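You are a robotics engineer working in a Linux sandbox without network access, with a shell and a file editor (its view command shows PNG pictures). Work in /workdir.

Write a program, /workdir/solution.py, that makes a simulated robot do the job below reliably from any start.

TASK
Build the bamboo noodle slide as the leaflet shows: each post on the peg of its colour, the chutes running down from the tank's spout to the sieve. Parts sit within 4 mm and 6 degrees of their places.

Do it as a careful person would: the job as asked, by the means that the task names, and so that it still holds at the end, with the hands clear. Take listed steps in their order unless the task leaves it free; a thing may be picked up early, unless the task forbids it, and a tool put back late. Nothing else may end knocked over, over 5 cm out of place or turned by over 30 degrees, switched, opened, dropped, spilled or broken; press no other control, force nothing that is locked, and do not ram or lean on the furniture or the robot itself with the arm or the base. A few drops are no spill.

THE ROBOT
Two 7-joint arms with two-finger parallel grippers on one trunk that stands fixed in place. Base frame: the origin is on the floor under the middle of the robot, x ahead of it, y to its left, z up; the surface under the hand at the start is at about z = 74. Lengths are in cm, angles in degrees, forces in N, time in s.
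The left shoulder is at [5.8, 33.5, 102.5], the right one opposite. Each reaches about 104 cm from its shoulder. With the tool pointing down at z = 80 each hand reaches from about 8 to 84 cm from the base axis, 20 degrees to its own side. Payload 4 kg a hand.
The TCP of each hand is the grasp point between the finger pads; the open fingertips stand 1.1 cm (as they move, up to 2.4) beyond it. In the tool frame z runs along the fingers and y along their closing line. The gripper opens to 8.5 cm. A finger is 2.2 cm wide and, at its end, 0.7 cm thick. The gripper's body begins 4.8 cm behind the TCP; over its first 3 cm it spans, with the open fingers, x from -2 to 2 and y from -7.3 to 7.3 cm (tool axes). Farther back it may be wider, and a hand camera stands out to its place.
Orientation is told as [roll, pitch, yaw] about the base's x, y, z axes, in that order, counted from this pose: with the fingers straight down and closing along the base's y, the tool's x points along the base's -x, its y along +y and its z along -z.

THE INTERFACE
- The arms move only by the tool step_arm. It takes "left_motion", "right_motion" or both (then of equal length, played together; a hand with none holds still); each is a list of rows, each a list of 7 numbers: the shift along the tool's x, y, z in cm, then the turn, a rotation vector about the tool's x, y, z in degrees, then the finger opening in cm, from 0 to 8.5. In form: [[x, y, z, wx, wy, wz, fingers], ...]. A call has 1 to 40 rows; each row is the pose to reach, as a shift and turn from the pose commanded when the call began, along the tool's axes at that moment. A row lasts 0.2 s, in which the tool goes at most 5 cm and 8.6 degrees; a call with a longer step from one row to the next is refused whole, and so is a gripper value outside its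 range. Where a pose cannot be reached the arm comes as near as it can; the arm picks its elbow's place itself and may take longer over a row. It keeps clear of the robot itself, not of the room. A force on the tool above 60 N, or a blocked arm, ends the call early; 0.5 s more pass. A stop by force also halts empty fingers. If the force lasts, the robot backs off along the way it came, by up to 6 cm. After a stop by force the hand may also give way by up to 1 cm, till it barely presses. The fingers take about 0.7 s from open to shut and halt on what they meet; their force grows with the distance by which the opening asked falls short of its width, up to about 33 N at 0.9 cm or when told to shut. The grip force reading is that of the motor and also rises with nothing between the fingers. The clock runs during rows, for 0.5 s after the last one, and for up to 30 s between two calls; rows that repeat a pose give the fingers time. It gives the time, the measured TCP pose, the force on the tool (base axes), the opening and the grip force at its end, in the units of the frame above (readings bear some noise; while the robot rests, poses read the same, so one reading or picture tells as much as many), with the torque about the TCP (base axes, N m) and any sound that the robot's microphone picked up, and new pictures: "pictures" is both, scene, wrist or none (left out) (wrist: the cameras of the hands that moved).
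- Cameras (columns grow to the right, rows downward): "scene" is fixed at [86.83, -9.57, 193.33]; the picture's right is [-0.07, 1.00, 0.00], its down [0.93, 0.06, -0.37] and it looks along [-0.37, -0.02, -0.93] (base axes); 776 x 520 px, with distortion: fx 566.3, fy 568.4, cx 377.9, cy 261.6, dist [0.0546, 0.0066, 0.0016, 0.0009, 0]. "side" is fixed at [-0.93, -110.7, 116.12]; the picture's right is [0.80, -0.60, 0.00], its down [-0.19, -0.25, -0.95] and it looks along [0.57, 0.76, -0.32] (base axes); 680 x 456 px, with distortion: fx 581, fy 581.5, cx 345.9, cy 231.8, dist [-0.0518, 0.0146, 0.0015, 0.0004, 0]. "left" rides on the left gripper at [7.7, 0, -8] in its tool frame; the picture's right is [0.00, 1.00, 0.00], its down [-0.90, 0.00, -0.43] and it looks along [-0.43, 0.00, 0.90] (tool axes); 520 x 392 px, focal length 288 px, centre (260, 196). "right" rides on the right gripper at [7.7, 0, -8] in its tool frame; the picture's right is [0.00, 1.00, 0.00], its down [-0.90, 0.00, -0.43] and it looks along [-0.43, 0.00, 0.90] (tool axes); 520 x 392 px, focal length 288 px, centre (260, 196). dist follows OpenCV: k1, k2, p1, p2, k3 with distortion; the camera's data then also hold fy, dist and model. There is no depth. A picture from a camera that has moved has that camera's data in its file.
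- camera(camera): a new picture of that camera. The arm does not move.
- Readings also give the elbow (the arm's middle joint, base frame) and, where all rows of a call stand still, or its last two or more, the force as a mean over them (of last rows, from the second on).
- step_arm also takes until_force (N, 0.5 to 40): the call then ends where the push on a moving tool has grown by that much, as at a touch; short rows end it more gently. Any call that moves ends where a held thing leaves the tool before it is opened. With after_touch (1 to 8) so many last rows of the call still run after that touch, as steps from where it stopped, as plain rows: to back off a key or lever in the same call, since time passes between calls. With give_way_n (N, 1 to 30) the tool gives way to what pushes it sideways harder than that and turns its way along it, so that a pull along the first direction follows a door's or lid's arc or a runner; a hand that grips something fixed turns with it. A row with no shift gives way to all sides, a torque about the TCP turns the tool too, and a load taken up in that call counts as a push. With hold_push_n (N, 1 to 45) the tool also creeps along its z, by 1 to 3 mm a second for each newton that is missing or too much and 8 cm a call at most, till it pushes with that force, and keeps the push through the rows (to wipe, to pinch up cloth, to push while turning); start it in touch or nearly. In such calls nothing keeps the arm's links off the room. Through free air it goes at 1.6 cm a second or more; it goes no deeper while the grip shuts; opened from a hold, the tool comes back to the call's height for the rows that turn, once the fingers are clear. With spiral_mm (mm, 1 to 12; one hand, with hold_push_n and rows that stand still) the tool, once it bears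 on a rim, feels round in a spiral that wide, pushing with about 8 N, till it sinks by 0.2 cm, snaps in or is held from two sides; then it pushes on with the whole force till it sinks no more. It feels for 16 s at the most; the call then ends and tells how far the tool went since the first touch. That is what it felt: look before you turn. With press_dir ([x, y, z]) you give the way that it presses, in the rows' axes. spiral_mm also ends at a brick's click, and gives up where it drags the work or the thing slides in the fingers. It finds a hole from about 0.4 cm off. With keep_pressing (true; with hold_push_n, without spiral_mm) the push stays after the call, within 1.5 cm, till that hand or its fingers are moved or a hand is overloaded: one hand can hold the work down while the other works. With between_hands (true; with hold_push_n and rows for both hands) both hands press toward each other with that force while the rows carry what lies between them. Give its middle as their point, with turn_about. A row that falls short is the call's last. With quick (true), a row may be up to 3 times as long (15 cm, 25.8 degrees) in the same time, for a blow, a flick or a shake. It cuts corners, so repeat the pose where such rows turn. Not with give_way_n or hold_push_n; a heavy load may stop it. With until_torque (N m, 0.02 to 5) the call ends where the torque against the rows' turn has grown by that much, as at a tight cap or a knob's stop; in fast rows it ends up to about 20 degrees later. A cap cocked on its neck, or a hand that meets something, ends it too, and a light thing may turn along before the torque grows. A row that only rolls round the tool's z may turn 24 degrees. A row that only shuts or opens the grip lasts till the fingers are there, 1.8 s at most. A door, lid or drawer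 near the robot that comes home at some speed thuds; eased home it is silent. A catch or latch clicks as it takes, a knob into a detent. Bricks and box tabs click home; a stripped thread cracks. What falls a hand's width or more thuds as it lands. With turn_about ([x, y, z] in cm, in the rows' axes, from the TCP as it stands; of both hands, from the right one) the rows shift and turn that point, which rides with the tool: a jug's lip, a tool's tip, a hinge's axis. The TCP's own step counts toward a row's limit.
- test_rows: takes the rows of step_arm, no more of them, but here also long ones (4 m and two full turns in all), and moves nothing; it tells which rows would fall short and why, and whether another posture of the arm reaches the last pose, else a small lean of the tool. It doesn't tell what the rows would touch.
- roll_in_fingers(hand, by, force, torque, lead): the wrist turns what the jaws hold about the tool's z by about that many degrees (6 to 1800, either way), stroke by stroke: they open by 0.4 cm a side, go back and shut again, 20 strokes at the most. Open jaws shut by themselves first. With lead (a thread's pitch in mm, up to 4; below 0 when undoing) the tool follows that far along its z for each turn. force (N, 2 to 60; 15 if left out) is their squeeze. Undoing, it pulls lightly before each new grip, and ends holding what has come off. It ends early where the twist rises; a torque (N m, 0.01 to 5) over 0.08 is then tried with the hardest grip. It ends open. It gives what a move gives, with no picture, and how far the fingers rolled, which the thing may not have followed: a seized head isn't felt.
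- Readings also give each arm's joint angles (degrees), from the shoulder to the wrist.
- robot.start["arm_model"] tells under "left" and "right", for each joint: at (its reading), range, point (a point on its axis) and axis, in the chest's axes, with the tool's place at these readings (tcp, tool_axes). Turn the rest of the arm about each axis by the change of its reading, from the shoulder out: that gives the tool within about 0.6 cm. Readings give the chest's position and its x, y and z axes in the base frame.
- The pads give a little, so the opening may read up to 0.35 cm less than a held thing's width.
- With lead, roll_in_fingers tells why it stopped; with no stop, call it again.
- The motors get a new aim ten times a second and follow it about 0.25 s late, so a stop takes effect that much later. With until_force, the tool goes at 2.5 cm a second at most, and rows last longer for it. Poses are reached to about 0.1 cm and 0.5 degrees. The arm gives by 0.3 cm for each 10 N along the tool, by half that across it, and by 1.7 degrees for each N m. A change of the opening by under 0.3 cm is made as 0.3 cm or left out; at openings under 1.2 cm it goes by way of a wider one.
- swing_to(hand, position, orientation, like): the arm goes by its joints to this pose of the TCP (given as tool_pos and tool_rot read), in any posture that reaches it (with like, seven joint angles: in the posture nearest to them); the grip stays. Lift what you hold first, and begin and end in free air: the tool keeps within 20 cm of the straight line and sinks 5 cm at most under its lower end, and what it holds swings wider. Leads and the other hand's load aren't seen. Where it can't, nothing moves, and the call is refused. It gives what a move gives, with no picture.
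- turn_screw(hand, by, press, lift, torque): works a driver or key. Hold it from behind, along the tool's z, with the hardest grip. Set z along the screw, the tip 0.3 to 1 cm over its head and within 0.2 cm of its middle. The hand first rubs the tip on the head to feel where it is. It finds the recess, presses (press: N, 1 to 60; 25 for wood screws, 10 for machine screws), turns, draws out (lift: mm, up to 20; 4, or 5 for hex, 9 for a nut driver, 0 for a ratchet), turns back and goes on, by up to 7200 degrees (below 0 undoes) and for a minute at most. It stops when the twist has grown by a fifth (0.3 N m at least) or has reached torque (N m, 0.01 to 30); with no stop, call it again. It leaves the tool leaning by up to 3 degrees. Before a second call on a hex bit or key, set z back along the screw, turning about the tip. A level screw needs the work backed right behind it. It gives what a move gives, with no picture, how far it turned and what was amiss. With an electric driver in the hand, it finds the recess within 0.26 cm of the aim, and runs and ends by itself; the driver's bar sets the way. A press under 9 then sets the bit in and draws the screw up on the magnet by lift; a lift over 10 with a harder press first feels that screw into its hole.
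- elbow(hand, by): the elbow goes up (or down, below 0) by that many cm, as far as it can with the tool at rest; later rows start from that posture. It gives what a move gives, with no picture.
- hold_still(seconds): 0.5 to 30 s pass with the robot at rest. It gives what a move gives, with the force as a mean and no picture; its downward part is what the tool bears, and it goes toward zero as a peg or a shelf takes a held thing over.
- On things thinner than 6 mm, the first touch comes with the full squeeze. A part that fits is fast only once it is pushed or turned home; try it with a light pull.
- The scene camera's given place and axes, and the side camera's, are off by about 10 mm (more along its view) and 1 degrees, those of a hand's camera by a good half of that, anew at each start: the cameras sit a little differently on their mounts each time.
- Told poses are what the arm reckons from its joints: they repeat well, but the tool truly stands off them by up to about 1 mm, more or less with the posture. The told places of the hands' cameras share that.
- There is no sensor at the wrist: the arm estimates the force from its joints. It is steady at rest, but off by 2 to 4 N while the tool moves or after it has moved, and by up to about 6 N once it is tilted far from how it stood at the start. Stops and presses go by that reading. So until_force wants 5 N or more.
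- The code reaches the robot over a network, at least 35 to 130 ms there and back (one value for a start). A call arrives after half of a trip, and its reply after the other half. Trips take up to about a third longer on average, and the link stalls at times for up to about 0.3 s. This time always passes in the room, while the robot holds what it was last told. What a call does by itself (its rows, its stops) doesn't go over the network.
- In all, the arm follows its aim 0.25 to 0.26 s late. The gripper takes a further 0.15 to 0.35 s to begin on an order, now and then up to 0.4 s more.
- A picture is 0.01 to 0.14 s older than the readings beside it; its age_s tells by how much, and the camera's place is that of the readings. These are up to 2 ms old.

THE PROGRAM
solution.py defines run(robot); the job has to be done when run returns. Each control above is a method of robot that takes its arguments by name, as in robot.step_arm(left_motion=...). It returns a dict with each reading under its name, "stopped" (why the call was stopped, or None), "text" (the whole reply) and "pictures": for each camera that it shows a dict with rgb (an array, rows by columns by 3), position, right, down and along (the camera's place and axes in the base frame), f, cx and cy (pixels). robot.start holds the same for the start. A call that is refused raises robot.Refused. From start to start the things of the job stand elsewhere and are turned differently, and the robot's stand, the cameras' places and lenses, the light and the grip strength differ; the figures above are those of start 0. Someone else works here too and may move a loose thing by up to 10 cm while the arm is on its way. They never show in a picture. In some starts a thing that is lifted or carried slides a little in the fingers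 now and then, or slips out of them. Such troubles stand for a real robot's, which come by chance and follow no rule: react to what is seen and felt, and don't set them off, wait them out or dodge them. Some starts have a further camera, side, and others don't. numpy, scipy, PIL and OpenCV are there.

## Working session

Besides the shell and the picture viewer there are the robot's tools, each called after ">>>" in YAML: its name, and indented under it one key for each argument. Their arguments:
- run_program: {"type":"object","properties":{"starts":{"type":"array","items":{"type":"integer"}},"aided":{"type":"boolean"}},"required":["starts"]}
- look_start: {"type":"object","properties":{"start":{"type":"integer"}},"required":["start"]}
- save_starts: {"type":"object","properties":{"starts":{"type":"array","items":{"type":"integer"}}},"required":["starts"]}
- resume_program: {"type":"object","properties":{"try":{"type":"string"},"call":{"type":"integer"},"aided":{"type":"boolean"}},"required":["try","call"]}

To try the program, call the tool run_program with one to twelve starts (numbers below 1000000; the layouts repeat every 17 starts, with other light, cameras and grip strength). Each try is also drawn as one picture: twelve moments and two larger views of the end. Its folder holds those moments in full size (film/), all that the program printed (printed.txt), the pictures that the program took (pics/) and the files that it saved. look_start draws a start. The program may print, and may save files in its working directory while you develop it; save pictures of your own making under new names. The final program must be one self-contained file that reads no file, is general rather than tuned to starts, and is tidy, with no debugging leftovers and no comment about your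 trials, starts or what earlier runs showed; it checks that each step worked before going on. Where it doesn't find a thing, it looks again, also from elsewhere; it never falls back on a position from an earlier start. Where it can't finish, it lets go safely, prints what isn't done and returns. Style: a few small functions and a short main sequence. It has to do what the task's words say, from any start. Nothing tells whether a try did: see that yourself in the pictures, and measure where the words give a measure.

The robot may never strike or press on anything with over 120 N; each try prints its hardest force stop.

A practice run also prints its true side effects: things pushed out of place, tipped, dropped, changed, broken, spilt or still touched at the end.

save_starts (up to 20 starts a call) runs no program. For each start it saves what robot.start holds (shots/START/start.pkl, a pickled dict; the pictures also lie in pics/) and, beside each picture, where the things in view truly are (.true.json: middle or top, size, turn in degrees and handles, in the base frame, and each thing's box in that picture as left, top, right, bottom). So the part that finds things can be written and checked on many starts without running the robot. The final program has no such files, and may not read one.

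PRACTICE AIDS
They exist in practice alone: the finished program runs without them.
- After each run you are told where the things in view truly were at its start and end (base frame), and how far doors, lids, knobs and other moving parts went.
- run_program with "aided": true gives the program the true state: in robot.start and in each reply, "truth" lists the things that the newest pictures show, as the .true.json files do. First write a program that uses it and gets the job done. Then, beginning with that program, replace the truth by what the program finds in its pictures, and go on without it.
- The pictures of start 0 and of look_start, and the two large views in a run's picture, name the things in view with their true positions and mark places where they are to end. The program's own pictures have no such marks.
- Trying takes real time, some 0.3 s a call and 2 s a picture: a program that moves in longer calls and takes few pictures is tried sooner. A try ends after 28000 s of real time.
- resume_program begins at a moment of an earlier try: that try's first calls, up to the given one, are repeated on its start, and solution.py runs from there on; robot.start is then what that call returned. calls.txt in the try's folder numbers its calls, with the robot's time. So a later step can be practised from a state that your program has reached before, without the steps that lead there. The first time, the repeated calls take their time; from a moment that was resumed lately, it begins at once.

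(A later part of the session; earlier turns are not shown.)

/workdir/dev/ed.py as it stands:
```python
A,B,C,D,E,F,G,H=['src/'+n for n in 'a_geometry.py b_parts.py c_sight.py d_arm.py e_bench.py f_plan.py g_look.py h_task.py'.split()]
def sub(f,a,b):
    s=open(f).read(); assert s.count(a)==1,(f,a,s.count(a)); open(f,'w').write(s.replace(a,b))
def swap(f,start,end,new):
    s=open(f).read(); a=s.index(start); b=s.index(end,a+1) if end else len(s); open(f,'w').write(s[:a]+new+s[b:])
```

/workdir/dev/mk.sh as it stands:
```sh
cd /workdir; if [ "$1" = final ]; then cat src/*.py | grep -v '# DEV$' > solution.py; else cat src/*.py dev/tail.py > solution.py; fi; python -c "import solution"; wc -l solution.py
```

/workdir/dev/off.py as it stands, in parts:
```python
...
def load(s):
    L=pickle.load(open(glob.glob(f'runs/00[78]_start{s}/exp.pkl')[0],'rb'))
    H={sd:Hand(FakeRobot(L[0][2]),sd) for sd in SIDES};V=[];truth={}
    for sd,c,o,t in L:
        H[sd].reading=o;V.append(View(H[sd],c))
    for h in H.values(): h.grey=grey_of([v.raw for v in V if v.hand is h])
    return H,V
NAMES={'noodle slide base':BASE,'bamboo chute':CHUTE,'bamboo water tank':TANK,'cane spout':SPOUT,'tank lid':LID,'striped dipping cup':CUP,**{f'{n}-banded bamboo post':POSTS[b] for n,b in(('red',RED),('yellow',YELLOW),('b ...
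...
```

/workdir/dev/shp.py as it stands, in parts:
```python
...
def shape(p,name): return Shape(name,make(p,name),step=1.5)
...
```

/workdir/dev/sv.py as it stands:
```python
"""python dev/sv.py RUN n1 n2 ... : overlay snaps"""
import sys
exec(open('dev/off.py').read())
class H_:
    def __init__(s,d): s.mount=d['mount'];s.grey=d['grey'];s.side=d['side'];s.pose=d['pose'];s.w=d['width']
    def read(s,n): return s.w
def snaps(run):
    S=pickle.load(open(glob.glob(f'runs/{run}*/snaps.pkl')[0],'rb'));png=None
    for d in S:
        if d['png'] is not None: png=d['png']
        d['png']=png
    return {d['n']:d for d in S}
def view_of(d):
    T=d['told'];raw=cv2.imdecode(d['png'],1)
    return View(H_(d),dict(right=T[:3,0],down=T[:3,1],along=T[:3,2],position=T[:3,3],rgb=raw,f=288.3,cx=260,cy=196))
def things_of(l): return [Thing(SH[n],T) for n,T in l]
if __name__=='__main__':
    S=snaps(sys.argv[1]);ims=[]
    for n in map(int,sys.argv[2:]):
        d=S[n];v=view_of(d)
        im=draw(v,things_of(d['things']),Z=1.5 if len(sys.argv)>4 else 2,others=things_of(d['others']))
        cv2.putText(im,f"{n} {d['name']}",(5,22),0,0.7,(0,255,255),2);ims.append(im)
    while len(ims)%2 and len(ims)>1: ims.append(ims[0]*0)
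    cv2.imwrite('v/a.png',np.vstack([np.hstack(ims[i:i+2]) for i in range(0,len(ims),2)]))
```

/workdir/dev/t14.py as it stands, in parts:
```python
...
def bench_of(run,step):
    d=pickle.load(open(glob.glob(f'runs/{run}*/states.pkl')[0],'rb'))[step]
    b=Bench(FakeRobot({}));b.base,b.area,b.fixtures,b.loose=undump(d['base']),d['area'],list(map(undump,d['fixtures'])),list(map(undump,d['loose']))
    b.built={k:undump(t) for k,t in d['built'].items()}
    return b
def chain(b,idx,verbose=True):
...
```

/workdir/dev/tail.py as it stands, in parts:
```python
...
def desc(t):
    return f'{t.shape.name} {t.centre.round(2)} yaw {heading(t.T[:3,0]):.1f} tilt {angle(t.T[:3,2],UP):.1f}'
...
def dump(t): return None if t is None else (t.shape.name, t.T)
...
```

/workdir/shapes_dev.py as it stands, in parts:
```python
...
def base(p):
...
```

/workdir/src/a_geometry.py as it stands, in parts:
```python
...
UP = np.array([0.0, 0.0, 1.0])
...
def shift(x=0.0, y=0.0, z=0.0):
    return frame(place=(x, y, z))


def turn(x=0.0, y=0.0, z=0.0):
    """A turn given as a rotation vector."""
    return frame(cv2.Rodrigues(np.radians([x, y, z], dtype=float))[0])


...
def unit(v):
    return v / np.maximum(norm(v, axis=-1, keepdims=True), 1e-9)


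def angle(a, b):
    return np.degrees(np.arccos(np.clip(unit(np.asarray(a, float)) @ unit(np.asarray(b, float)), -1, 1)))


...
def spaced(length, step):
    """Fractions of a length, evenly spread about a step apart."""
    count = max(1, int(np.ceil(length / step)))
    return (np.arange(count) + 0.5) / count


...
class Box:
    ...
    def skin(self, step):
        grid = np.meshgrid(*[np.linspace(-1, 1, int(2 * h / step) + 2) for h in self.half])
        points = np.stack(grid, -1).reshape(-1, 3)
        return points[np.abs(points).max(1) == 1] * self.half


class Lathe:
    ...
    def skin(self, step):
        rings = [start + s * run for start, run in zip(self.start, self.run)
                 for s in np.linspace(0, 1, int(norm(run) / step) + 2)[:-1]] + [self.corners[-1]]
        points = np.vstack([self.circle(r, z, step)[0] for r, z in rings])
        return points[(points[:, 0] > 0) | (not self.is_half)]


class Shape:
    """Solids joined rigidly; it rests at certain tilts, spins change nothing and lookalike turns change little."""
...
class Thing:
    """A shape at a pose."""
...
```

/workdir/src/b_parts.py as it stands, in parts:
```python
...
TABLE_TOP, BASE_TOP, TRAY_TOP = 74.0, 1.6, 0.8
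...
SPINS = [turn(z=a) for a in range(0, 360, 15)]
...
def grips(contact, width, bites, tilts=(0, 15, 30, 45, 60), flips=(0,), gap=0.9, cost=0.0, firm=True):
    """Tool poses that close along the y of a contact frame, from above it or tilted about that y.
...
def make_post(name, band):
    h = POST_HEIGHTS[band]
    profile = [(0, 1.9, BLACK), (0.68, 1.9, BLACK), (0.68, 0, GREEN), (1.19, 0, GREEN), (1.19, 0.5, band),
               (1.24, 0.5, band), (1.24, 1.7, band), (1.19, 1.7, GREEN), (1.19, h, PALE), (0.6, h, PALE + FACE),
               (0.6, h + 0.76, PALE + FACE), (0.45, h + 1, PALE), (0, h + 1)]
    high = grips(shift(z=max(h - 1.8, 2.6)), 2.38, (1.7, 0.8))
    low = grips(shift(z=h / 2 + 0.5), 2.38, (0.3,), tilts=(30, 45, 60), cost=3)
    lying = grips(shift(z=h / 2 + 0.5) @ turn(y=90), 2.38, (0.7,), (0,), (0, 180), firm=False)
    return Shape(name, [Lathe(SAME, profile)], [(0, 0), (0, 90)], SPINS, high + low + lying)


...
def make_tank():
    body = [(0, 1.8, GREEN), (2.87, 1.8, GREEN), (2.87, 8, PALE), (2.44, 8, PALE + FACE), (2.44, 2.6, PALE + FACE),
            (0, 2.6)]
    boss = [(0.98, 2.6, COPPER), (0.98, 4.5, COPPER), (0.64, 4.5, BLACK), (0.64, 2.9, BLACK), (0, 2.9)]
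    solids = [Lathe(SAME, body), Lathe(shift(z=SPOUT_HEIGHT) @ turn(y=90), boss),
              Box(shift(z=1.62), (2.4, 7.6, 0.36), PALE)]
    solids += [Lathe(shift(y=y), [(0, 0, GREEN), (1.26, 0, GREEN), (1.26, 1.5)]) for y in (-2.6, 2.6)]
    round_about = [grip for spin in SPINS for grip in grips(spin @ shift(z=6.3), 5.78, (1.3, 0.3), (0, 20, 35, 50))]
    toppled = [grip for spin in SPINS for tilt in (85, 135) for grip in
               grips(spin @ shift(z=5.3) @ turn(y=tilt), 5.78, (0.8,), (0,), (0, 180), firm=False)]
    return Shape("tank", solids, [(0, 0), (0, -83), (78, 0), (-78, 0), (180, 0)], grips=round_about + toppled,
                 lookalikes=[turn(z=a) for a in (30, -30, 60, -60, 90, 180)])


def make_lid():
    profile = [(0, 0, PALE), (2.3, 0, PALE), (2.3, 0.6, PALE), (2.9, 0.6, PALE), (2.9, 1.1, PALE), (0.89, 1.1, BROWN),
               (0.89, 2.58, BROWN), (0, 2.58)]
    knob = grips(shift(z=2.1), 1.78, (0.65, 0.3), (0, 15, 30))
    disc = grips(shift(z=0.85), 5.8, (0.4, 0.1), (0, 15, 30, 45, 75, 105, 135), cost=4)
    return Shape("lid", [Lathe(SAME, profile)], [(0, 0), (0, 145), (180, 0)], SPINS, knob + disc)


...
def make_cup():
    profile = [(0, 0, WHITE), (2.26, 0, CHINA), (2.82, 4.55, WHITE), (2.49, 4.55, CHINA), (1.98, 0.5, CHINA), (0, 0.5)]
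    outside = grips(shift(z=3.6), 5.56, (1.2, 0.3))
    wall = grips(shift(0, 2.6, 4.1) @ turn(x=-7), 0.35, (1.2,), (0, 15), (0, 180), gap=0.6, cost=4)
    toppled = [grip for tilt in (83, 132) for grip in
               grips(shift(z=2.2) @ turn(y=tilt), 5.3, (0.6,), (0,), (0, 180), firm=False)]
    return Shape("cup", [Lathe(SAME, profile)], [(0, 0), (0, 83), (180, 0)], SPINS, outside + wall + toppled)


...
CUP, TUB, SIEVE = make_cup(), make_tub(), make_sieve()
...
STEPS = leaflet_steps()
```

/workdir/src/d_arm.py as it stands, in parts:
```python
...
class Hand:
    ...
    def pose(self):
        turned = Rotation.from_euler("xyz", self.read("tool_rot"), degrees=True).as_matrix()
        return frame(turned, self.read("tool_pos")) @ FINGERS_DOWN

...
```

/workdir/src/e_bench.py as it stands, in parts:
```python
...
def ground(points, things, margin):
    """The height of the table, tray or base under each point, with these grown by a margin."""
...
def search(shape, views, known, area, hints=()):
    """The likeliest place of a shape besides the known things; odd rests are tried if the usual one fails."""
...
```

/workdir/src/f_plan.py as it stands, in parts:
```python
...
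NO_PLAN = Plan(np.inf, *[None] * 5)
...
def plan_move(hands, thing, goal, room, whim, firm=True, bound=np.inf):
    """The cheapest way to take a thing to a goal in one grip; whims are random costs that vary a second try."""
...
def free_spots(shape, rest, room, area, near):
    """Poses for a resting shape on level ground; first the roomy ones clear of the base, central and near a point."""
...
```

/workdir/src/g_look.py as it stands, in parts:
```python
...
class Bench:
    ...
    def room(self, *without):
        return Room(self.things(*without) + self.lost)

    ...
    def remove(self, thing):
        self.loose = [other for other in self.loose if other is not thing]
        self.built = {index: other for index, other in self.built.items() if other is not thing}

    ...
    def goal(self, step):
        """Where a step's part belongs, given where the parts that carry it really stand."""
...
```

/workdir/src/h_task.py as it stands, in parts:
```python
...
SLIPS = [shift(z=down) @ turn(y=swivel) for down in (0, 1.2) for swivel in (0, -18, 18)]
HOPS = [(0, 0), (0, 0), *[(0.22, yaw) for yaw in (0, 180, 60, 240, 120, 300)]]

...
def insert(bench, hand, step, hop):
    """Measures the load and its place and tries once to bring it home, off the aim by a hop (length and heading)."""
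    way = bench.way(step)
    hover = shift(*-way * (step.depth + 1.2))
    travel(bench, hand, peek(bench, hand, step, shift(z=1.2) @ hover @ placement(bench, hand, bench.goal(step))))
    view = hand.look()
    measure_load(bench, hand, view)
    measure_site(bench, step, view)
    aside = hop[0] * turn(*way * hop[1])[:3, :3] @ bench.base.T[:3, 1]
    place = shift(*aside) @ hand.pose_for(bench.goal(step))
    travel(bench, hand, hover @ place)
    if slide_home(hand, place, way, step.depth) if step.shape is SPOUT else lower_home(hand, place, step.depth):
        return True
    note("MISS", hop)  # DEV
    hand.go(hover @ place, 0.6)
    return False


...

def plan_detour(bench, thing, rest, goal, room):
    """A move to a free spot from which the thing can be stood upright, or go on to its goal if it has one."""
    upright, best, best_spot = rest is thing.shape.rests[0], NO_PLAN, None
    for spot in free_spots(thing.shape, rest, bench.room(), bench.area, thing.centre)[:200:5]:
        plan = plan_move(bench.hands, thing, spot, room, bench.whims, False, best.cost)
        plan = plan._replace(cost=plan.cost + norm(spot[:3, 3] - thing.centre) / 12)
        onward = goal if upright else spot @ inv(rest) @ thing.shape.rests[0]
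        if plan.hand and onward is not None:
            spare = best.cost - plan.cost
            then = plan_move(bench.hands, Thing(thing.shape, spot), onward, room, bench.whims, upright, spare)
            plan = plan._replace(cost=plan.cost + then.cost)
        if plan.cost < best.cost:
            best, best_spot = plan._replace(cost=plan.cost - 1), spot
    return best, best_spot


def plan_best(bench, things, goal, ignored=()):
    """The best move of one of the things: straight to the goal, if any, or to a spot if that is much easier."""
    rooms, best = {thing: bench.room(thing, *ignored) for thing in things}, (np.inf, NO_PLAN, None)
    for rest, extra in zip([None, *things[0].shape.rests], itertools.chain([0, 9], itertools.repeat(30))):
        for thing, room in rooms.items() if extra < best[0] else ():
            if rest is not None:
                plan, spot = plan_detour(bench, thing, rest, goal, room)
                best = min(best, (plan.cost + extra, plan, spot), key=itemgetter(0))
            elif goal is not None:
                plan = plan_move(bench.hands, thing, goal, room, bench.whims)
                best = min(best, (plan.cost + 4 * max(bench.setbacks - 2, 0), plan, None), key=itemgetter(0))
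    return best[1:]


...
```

View /workdir/v/a.png

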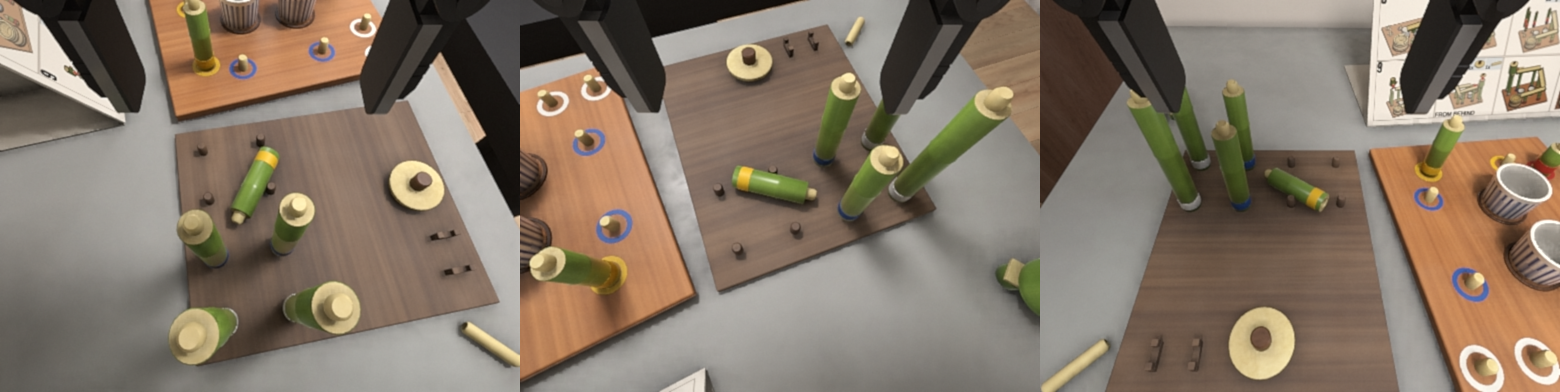

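```bash
cd /workdir; cat > dev/miss.py <<'EOF'
"""error of load relative to site, against truth, in the tool frame"""
import sys,re
exec(open('dev/sv.py').read().split("if __name__")[0])
def tr(d,th):
    T=d['truth'];T=T['things'] if isinstance(T,dict) else T
    c=[t for t in T or [] if NAMES.get(t['name']) is th.shape]
    b=min(c,key=lambda t:norm(np.array(t['centre'])-th.centre),default=None)
    return None if b is None or norm(np.array(b['centre'])-th.centre)>1.5 else np.array(b['centre'])
rows=[]
for run in sys.argv[1:]:
    S=snaps(run);log=open(glob.glob(f'runs/{run}*/log.txt')[0]).read()
    for n,d in S.items():
        if d['name']!='load' or S.get(n+1,{}).get('name')!='site': continue
        th=things_of(d['things'])[0];base=things_of(S[n+1]['things'])[0];a,b=tr(d,th),tr(d,base)
        if a is None or b is None: continue
        after=log[log.index(f'load #{n} '):];m=re.search('MISS|placed',after);miss=m and m.group()=='MISS'
        P=d['pose'];ex=unit(P[:3,0]*(1,1,0));ey=np.cross(ex,UP);F=np.c_[ex,ey,UP]
        el,es=(th.centre-a)@F,(base.centre-b)@F
        rows.append((run,n,th.shape.name,d['side'],miss,el,es,angle(P[:3,2],-UP)*np.sign(P[2,0])))
        if miss: print(run[-7:],n,th.shape.name,d['side'],'lean',round(rows[-1][-1]),'load',el,'site',es[:2],'rel',(el-es)[:2])
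for k in sorted({r[2].split()[-1] for r in rows}):
    R=[r for r in rows if r[2].endswith(k)];e=np.array([r[5]-r[6]*(1,1,0) for r in R]);print(k,len(R),sum(bool(r[4]) for r in R),'mean',e.mean(0),'std',e.std(0),'load mean',np.mean([r[5] for r in R],0),np.std([r[5] for r in R],0))
EOF
python dev/miss.py 015_start1 015_start2 015_start5 017_start6 017_start7 017_start8 019_start10 019_start11 019_start12 019_start13
```

```text
_start7 51 blue post left lean 15 load [ 0.11 -0.02 -0.1 ] site [ 0.09 -0.06] rel [0.01 0.04]
_start8 35 chute right lean 0 load [ 0.03 -0.11  0.06] site [-0.07 -0.07] rel [ 0.1  -0.03]
start11 25 red post left lean -15 load [-0.06  0.05  0.13] site [-0.13  0.13] rel [ 0.06 -0.08]
start11 27 red post left lean -15 load [-0.06  0.04  0.06] site [-0.09  0.1 ] rel [ 0.03 -0.06]
start11 29 red post left lean -15 load [0.   0.03 0.07] site [-0.09  0.08] rel [ 0.1  -0.05]
start11 43 chute right lean -15 load [0.14 0.09 0.03] site [0.03 0.06] rel [0.12 0.03]
start11 47 chute right lean -15 load [0.14 0.11 0.12] site [0.03 0.05] rel [0.11 0.07]
start12 23 red post right lean -30 load [-0.15 -0.02 -0.01] site [ 0.01 -0.06] rel [-0.16  0.04]
start12 25 red post right lean -30 load [-0.2  -0.06  0.01] site [ 0.03 -0.04] rel [-0.24 -0.01]
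start12 27 red post right lean -30 load [-0.09 -0.03  0.01] site [ 0.07 -0.02] rel [-0.16 -0.01]
start12 29 red post right lean -30 load [-0.22  0.    0.04] site [-0.02 -0.04] rel [-0.2   0.05]
start12 31 red post right lean -30 load [-0.18 -0.07 -0.04] site [ 0.02 -0.06] rel [-0.2  -0.01]
start13 35 chute right lean 0 load [ 0.18  0.03 -0.02] site [ 0.12 -0.03] rel [0.07 0.05]
start13 67 chute right lean 0 load [ 0.2  -0.    0.05] site [0.07 0.01] rel [ 0.13 -0.01]
chute 31 5 mean [ 0.04 -0.    0.05] std [0.09 0.05 0.05] load mean [0.03 0.01 0.05] [0.09 0.1  0.05]
cup 10 0 mean [ 0.01 -0.01  0.01] std [0.05 0.05 0.03] load mean [-0.03 -0.01  0.01] [0.08 0.06 0.03]
lid 8 0 mean [-0.01 -0.05 -0.01] std [0.07 0.06 0.08] load mean [-0.03  0.   -0.01] [0.06 0.08 0.08]
post 84 9 mean [-0.04  0.01 -0.02] std [0.07 0.06 0.07] load mean [-0.07 -0.   -0.02] [0.08 0.07 0.07]
spout 9 0 mean [-0.06 -0.09 -0.01] std [0.06 0.07 0.04] load mean [-0.03 -0.   -0.01] [0.04 0.09 0.04]
tank 8 0 mean [-0.01 -0.01  0.04] std [0.07 0.09 0.04] load mean [-0.06 -0.    0.04] [0.08 0.07 0.04]
```

```bash
cd /workdir; cat > /tmp/e7.py <<'EOF'
exec(open('dev/ed.py').read())
swap(B,'    low = grips(shift(z=h / 2','    return Shape(name, [Lathe','''    low = [grip for z in 1.9 + (h - 2) * spaced(h - 2, 3) for grip in
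           grips(shift(z=z), 2.38, (0.3,), (30, 45, 60), cost=3)]
    lying = [grip for z in h * spaced(h, 1.4) for grip in
             grips(shift(z=z) @ turn(y=90), 2.38, (0.7, 0.3), (0, 25), (0, 180), cost=abs(z / h - 0.5) * 6, firm=False)]
''')
sub(H,'for yaw in (0, 180, 60, 240, 120, 300)','for yaw in (90, 270, 30, 210, 150, 330)')
sub(H,'@ bench.base.T[:3, 1]','@ hand.pose[:3, 1]')
EOF
python /tmp/e7.py; cat > dev/t17.py <<'EOF'
"""offline: random drops of each shape in the state before its step; can it be planned?"""
exec(open('dev/t14.py').read().split("if __name__")[0])
rng=np.random.default_rng(int(sys.argv[1]));runs=['015_start1','015_start5','017_start6','017_start7','017_start8','017_start9','019_start10','019_start11','019_start13']
steps=list(map(int,sys.argv[3:])) or range(18)
for n in range(int(sys.argv[2])):
    run=rng.choice(runs);idx=int(rng.choice(steps));b=bench_of(run,idx);st=STEPS[idx]
    old=[t for t in b.loose if t.shape is st.shape];
    if len(old)>1:
        for t in old[1:]: b.remove(t)
    th=old[0];b.remove(th);room=b.room();r=int(rng.integers(len(st.shape.rests)))
    if st.shape in(TUB,SIEVE): r=0
    while 1:
        p=th.centre+(b.goal(st)[:3,3]-th.centre)*rng.uniform(0,.9)+rng.normal(0,4,3)
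        t=Thing(st.shape,shift(p[0],p[1],TABLE_TOP)@turn(z=rng.uniform(0,360))@st.shape.rests[r])
        g=ground(t.skin,room.things,0);t.T=shift(z=g.max()-TABLE_TOP)@t.T
        if np.ptp(g)<1 and room.tree.query(t.skin)[0].min()>.25 and t.skin[:,0].min()>b.area[0,0] and np.mean(g==g.max())>.7: break
    b.loose.append(t);out=chain(b,idx,False)
    bad=out[-1].startswith('FAIL') or len(out)==5
    print('BAD' if bad else 'ok',run[4:],idx,r,desc(t),*out,flush=True)
    if bad: pickle.dump((run,idx,t.T),open(f'/tmp/bad_{sys.argv[1]}_{n}.pkl','wb'))
EOF
export OMP_NUM_THREADS=1 OPENBLAS_NUM_THREADS=1; timeout 560 python dev/t17.py 1 40 > /tmp/a.txt 2>&1 & timeout 560 python dev/t17.py 2 40 > /tmp/b.txt 2>&1; wait; cat /tmp/a.txt /tmp/b.txt | grep -c "^ok"; cat /tmp/a.txt /tmp/b.txt | awk '$1!="ok" || /s\) /' | cut -c1-190
```

```text
69
ok start8 9 3 chute        [ 47.4 -50.1  77.3] yaw -62 tilt 180 chur14/50>51(12s) chur9/37>42(3s) chur0/0>0(0s)
BAD start9 17 0 spout        [ 48.3 -14.3  76.2] yaw 76 tilt 90 FAIL 2s
BAD start11 15 4 tank         [47.3 12.4 78.8] yaw -99 tilt 180 FAIL 14s
BAD start1 4 1 red post     [ 50.  -15.   76.8] yaw -63 tilt 90 FAIL 4s
ok start1 14 1 chute        [ 60.  -54.2  76.7] yaw 132 tilt 79 chur9/0>0(12s) chur5/44>35(3s) chur0/0>0(0s)
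ok start9 5 1 red post     [42.9 -1.7 76. ] yaw -165 tilt 90 redl5/25>65(10s) redl2/0>0(1s)
ok start11 8 1 chute        [ 51.  -52.5  76.7] yaw 129 tilt 79 chur8/37>42(3s) chur1/15>15(0s)
ok start7 8 1 chute        [ 48.4 -40.2  76.7] yaw 100 tilt 79 chur10/37>42(4s) chur0/0>0(0s)
ok start6 2 2 cup          [34.5 -1.6 77.1] yaw -129 tilt 180 cupl12/48>51(11s) cupl11/76>17(1s)
ok start11 8 2 chute        [ 47.4 -49.2  76.7] yaw -102 tilt 79 chur11/37>42(3s) chur1/15>15(0s)
ok start8 5 1 red post     [ 31.  -24.9  75.2] yaw -62 tilt 90 redr13/25>65(10s) redr3/15>15(0s)
ok start10 14 3 chute        [ 41.1 -44.7  77.3] yaw 27 tilt 180 chur11/50>51(13s) chur5/44>35(4s) chur0/0>0(0s)
ok start1 9 2 chute        [ 54.9 -55.5  76.7] yaw 156 tilt 79 chur6/44>35(3s) chur0/0>0(0s)
ok start5 14 1 chute        [ 49.5 -53.7  76.7] yaw 53 tilt 79 chur13/0>0(12s) chur6/44>35(3s) chur0/0>0(0s)
ok start13 15 2 tank         [54.5 13.6 79.4] yaw 30 tilt 78 tanl3/30>85(4s) tanl1/20>20(0s)
ok start6 11 1 blue post    [55.5  6.8 76. ] yaw -176 tilt 90 blul6/15>90(18s) blur1/15>15(0s)
ok start10 13 1 white post   [39.4  0.1 76. ] yaw -52 tilt 90 whir1/25>65(5s) whil0/0>0(0s)
ok start9 14 2 chute        [ 47.7 -45.9  76.7] yaw -157 tilt 79 chur7/44>35(3s) chur0/0>0(0s)
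BAD start5 16 2 lid          [42.   1.3 76.1] yaw -9 tilt 180 FAIL 20s
ok start1 5 1 red post     [46.2  0.7 76. ] yaw -35 tilt 90 redr5/25>25(22s) redl3/25>65(6s) redl2/0>0(1s)
BAD start13 16 2 lid          [55.6 11.2 76.1] yaw -159 tilt 180 FAIL 22s
BAD start6 6 1 yellow post  [75.2  6.3 75.2] yaw 165 tilt 90 FAIL 6s
ok start6 1 2 cup          [39.7  2.3 77.1] yaw 160 tilt 180 cupl9/48>51(8s) cupl7/76>17(0s)
BAD start8 15 4 tank         [44.4  6.9 78.8] yaw -163 tilt 180 FAIL 28s
BAD start13 17 0 spout        [66.6  3.3 74.6] yaw -172 tilt 90 FAIL 1s
ok start7 5 1 red post     [ 33.3 -10.4  76.8] yaw 98 tilt 90 redr6/25>65(10s) redr2/0>0(0s)
ok start10 10 1 blue post    [38.2 -9.5 75.2] yaw -173 tilt 90 blul9/15>90(16s) blul0/0>0(0s)
BAD start11 8 1 chute        [ 56.5 -56.5  76.7] yaw 56 tilt 79 FAIL 13s
ok start6 8 1 chute        [ 55.9 -48.2  76.7] yaw 51 tilt 79 chur9/0>0(12s) chur6/44>35(3s) chur1/15>15(0s)
ok start11 14 3 chute        [ 51.1 -57.   77.3] yaw -89 tilt 180 chur13/50>51(13s) chur6/44>35(3s) chur0/0>0(0s)
BAD start11 5 1 red post     [74.2 -3.7 75.2] yaw -126 tilt 90 FAIL 9s
ok start8 1 2 cup          [46.8  8.7 77.1] yaw -167 tilt 180 blul0/0>0(13s) tanr0/0>0(14s) cupr6/48>49(9s) cupl1/68>15(0s)
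ok start6 9 3 chute        [ 46.  -53.9  77.3] yaw -177 tilt 180 chur13/50>51(12s) chur7/37>42(3s) chur1/15>15(0s)
BAD start5 14 3 chute        [ 41.2 -51.   77.3] yaw -68 tilt 180 FAIL 14s
```

```bash
cd /workdir; cat > /tmp/e8.py <<'EOF'
exec(open('dev/ed.py').read())
sub(B,'(0, 15, 30, 45, 75, 105, 135), cost=4)','(0, 15, 30, 45, 75, 105, 135, 160), cost=4)')
sub(B,'''for spin in SPINS for tilt in (85, 135) for grip in
               grips(spin @ shift(z=5.3) @ turn(y=tilt),''','''for spin in SPINS for tilt, z in ((85, 5.3), (135, 3.2)) for grip in
               grips(spin @ shift(z=z) @ turn(y=tilt),''')
swap(H,'def plan_detour','def plan_best','''def plan_detour(bench, thing, rest, goal, room):
    """A move to a free spot from which the thing can go on to its goal, if it has one, or be stood upright."""
    upright, best, best_spot = thing.shape.rests[0], NO_PLAN, None
    for spot in free_spots(thing.shape, rest, bench.room(), bench.area, thing.centre)[:200:5]:
        plan = plan_move(bench.hands, thing, spot, room, bench.whims, False, best.cost)
        cost = plan.cost + norm(spot[:3, 3] - thing.centre) / 12
        if cost < best.cost and goal is not None:
            onward = [(goal, True)] + ([] if rest is upright else [(spot @ inv(rest) @ upright, False)])
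            cost += min(plan_move(bench.hands, Thing(thing.shape, spot), T, room, bench.whims, firm,
                                  best.cost - cost).cost for T, firm in onward)
        if cost < best.cost:
            best, best_spot = plan._replace(cost=cost - 1), spot
    return best, best_spot


''')
EOF
python /tmp/e8.py; cat > dev/t18.py <<'EOF'
exec(open('dev/t14.py').read().split("if __name__")[0])
for f in sys.argv[1:]:
    run,idx,T=pickle.load(open(f,'rb'));b=bench_of(run,idx);sh=STEPS[idx].shape
    b.loose=[t for t in b.loose if t.shape is not sh]+[Thing(sh,T)];d=desc(b.loose[-1]);print(f,d,chain(b,idx,False),flush=True)
EOF
export OMP_NUM_THREADS=1 OPENBLAS_NUM_THREADS=1; python dev/t18.py /tmp/bad_1_*.pkl > /tmp/a.txt & python dev/t18.py /tmp/bad_2_*.pkl > /tmp/b.txt; wait; cat /tmp/a.txt /tmp/b.txt; sh dev/mk.sh
```

```text
/tmp/bad_1_11.pkl red post     [ 50.  -15.   76.8] yaw -63 tilt 90 ['FAIL 6s']
/tmp/bad_1_5.pkl spout        [ 48.3 -14.3  76.2] yaw 76 tilt 90 ['FAIL 2s']
/tmp/bad_1_6.pkl tank         [47.3 12.4 78.8] yaw -99 tilt 180 ['tanr3/45>59(16s)', 'tanl7/63>35(0s)']
/tmp/bad_2_13.pkl yellow post  [75.2  6.3 75.2] yaw 165 tilt 90 ['FAIL 8s']
/tmp/bad_2_18.pkl tank         [44.4  6.9 78.8] yaw -163 tilt 180 ['tanr2/45>59(17s)', 'tanl1/59>20(0s)']
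/tmp/bad_2_19.pkl spout        [66.6  3.3 74.6] yaw -172 tilt 90 ['FAIL 2s']
/tmp/bad_2_24.pkl chute        [ 56.5 -56.5  76.7] yaw 56 tilt 79 ['FAIL 13s']
/tmp/bad_2_3.pkl lid          [42.   1.3 76.1] yaw -9 tilt 180 ['FAIL 23s']
/tmp/bad_2_31.pkl red post     [74.2 -3.7 75.2] yaw -126 tilt 90 ['FAIL 10s']
/tmp/bad_2_36.pkl chute        [ 41.2 -51.   77.3] yaw -68 tilt 180 ['FAIL 13s']
/tmp/bad_2_9.pkl lid          [55.6 11.2 76.1] yaw -159 tilt 180 ['FAIL 26s']
1848 solution.py
```

```bash
cd /workdir; export OMP_NUM_THREADS=1 OPENBLAS_NUM_THREADS=1; timeout 300 python dev/t17.py 3 12 16 > /tmp/a.txt 2>&1 & timeout 300 python dev/t17.py 4 25 17 0 3 > /tmp/b.txt 2>&1; wait; cat /tmp/a.txt | cut -c1-150; grep -v "^ok.*) *$" /tmp/b.txt | cut -c1-150; grep -c ^ok /tmp/b.txt
```

```text
ok start11 16 0 lid          [36.8 -0.1 76.1] yaw 156 tilt 0 lidr1/0>0(0s)
BAD start9 16 1 lid          [47.5 -4.8 76.4] yaw 58 tilt 145 FAIL 24s
BAD start8 16 2 lid          [35.3 -0.7 76.1] yaw -100 tilt 180 FAIL 24s
ok start9 16 0 lid          [35.5 -3.5 76.1] yaw 71 tilt 0 lidr1/0>0(0s)
ok start11 16 0 lid          [45.3 -0.3 76.1] yaw 70 tilt 0 lidr1/0>0(0s)
BAD start10 16 0 lid          [ 45.3 -16.8  76.9] yaw 122 tilt 0 FAIL 9s
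ok start6 16 0 lid          [58.4 27.8 75.3] yaw 85 tilt 0 lidl2/15>15(0s)
BAD start5 16 2 lid          [40.7  0.3 76.1] yaw 134 tilt 180 FAIL 21s
BAD start8 16 2 lid          [53.9 -1.  76.1] yaw 123 tilt 180 FAIL 42s
BAD start6 16 2 lid          [52.6  4.3 76.1] yaw -114 tilt 180 FAIL 21s
BAD start8 16 1 lid          [34.6 -2.2 76.4] yaw -131 tilt 145 FAIL 24s
ok start10 16 0 lid          [49.6 -9.1 75.3] yaw 4 tilt 0 lidr2/15>15(1s)
BAD start13 17 0 spout        [62.3 -4.5 76.2] yaw -150 tilt 90 FAIL 2s
24
```

```bash
cd /workdir; cat > /tmp/e9.py <<'EOF'
exec(open('dev/ed.py').read())
sub(B,'(0, 15, 30, 45, 75, 105, 135, 160), cost=4)','(0, 15, 30, 45), cost=4)\n    toppled = grips(shift(z=0.85), 5.8, (0.4, 0), (90, 160), cost=-12, firm=False)')
sub(B,'''    toppled = grips(shift(z=0.85), 5.8, (0.4, 0), (90, 160), cost=-12, firm=False)''','''    toppled = [grip for tilt in (90, 160) for grip in
               grips(shift(z=0.85) @ turn(y=tilt), 5.8, (0.4, 0), (0,), (0, 180), firm=False)]''')
sub(B,'[(0, 0), (0, 145), (180, 0)], SPINS, knob + disc)','[(0, 0), (0, 38), (0, 145), (0, 180)], SPINS, knob + disc + toppled)')
sub(B,'''[(0, 0), (0, 83), (180, 0)]''','''[(0, 0), (0, 83), (0, 180)]''')
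sub(H,'''or be stood upright."""
    upright, best, best_spot = thing.shape.rests[0], NO_PLAN, None''','''or be raised further."""
    raised = [inv(rest) @ other for other in thing.shape.rests if other[2, 2] > rest[2, 2] + 0.1]
    best, best_spot = NO_PLAN, None''')
sub(H,'''([] if rest is upright else [(spot @ inv(rest) @ upright, False)])''','''[(spot @ change, False) for change in raised]''')
sub(H,'itertools.chain([0, 9], itertools.repeat(30))','(0, 9, 30, 55, 80, 105)')
EOF
python /tmp/e9.py; export OMP_NUM_THREADS=1 OPENBLAS_NUM_THREADS=1; timeout 400 python dev/t17.py 3 12 16 > /tmp/a.txt 2>&1 & timeout 400 python dev/t17.py 5 12 1 15 8 > /tmp/b.txt 2>&1; wait; cat /tmp/a.txt /tmp/b.txt| cut -c1-170; sh dev/mk.sh
```

```text
ok start11 16 0 lid          [36.8 -0.1 76.1] yaw 156 tilt 0 lidr1/0>0(0s)
ok start9 16 1 lid          [47.5 -4.8 77.2] yaw -122 tilt 38 lidl4/29>15(3s)
ok start8 16 3 lid          [35.3 -0.7 76.1] yaw 80 tilt 180 lidl3/20>16(8s) lidl3/56>52(5s) lidr1/38>0(1s)
ok start9 16 0 lid          [35.5 -3.5 76.1] yaw 71 tilt 0 lidr1/0>0(0s)
ok start11 16 0 lid          [45.3 -0.3 76.1] yaw 70 tilt 0 lidr1/0>0(0s)
BAD start10 16 0 lid          [ 45.3 -16.8  76.9] yaw 122 tilt 0 FAIL 12s
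ok start6 16 0 lid          [58.4 27.8 75.3] yaw 85 tilt 0 lidl2/15>15(0s)
ok start5 16 2 lid          [40.7  0.3 76.4] yaw -46 tilt 145 lidr4/56>52(7s) lidr2/24>15(1s)
ok start8 16 3 lid          [53.9 -1.  76.1] yaw -57 tilt 180 lidl4/20>16(11s) lidl3/56>52(4s) lidr1/38>0(1s)
ok start6 16 3 lid          [52.6  4.3 76.1] yaw 66 tilt 180 lidr4/20>15(9s) lidl3/55>54(4s) lidr1/38>0(0s)
ok start8 16 2 lid          [34.6 -2.2 76.4] yaw -131 tilt 145 lidl3/56>52(5s) lidr2/23>15(1s)
ok start10 16 0 lid          [49.6 -9.1 75.3] yaw 4 tilt 0 lidr2/15>15(1s)
ok start10 8 0 chute        [ 49.6 -49.4  77.3] yaw 98 tilt 0 chur0/0>0(0s)
ok start11 15 4 tank         [58.5 29.1 78. ] yaw -38 tilt 180 tanl3/45>59(12s) tanl5/63>35(0s)
ok start11 8 1 chute        [ 49.3 -51.1  76.7] yaw -109 tilt 79 chur9/0>0(9s) chur6/44>35(4s) chur1/15>15(0s)
ok start1 15 2 tank         [57.1 10.2 79.4] yaw -111 tilt 78 tanr5/78>0(0s)
ok start11 15 4 tank         [51.  10.7 78.8] yaw 145 tilt 180 tanl3/45>59(15s) tanr5/59>20(0s)
ok start7 1 0 cup          [40.  16.9 77.1] yaw 118 tilt 0 cupr0/0>0(0s)
ok start6 8 2 chute        [ 59.3 -55.7  76.7] yaw -26 tilt 79 chur6/44>35(4s) chur1/15>15(0s)
ok start5 15 4 tank         [49.7  3.7 78.8] yaw -99 tilt 180 tanr3/45>59(13s) tanl8/63>35(0s)
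ok start13 15 3 tank         [50.4 16.7 79.4] yaw 172 tilt 78 tanr2/43>35(0s)
ok start6 1 2 cup          [45.1  4.6 77.1] yaw 83 tilt 180 cupr11/48>51(6s) cupr7/40>45(0s)
ok start10 15 4 tank         [40.7 15.4 78.8] yaw -118 tilt 180 tanr6/45>59(15s) tanl1/59>20(0s)
ok start9 8 0 chute        [ 53.4 -50.7  77.3] yaw 9 tilt 0 chur1/15>15(1s)
1851 solution.py
```

```bash
cd /workdir; ls; wc -l src/*.py solution.py; ls runs 2>/dev/null | tail -30
```

```text
calib0.py
dev
fitshape.py
fs1.py
fs2.py
fs3.py
lib0.py
mont.py
p1.pkl
p2.pkl
p3.pkl
pics
runs
shapes_dev.py
shots
solution.py
src
start0
util.py
v
   225 src/a_geometry.py
   200 src/b_parts.py
   302 src/c_sight.py
   131 src/d_arm.py
   150 src/e_bench.py
   197 src/f_plan.py
   243 src/g_look.py
   340 src/h_task.py
  1851 solution.py
  3639 total
008_start14
008_start15
008_start16
008_start9
009_start0
010_start0
011_start0
011_start1
012_start1
012_start2
012_start3
012_start4
012_start5
012_start6
013_start3
014_start3
015_start1
015_start2
015_start4
015_start5
016_start2
017_start6
017_start7
017_start8
017_start9
018_start9
019_start10
019_start11
019_start12
019_start13
```

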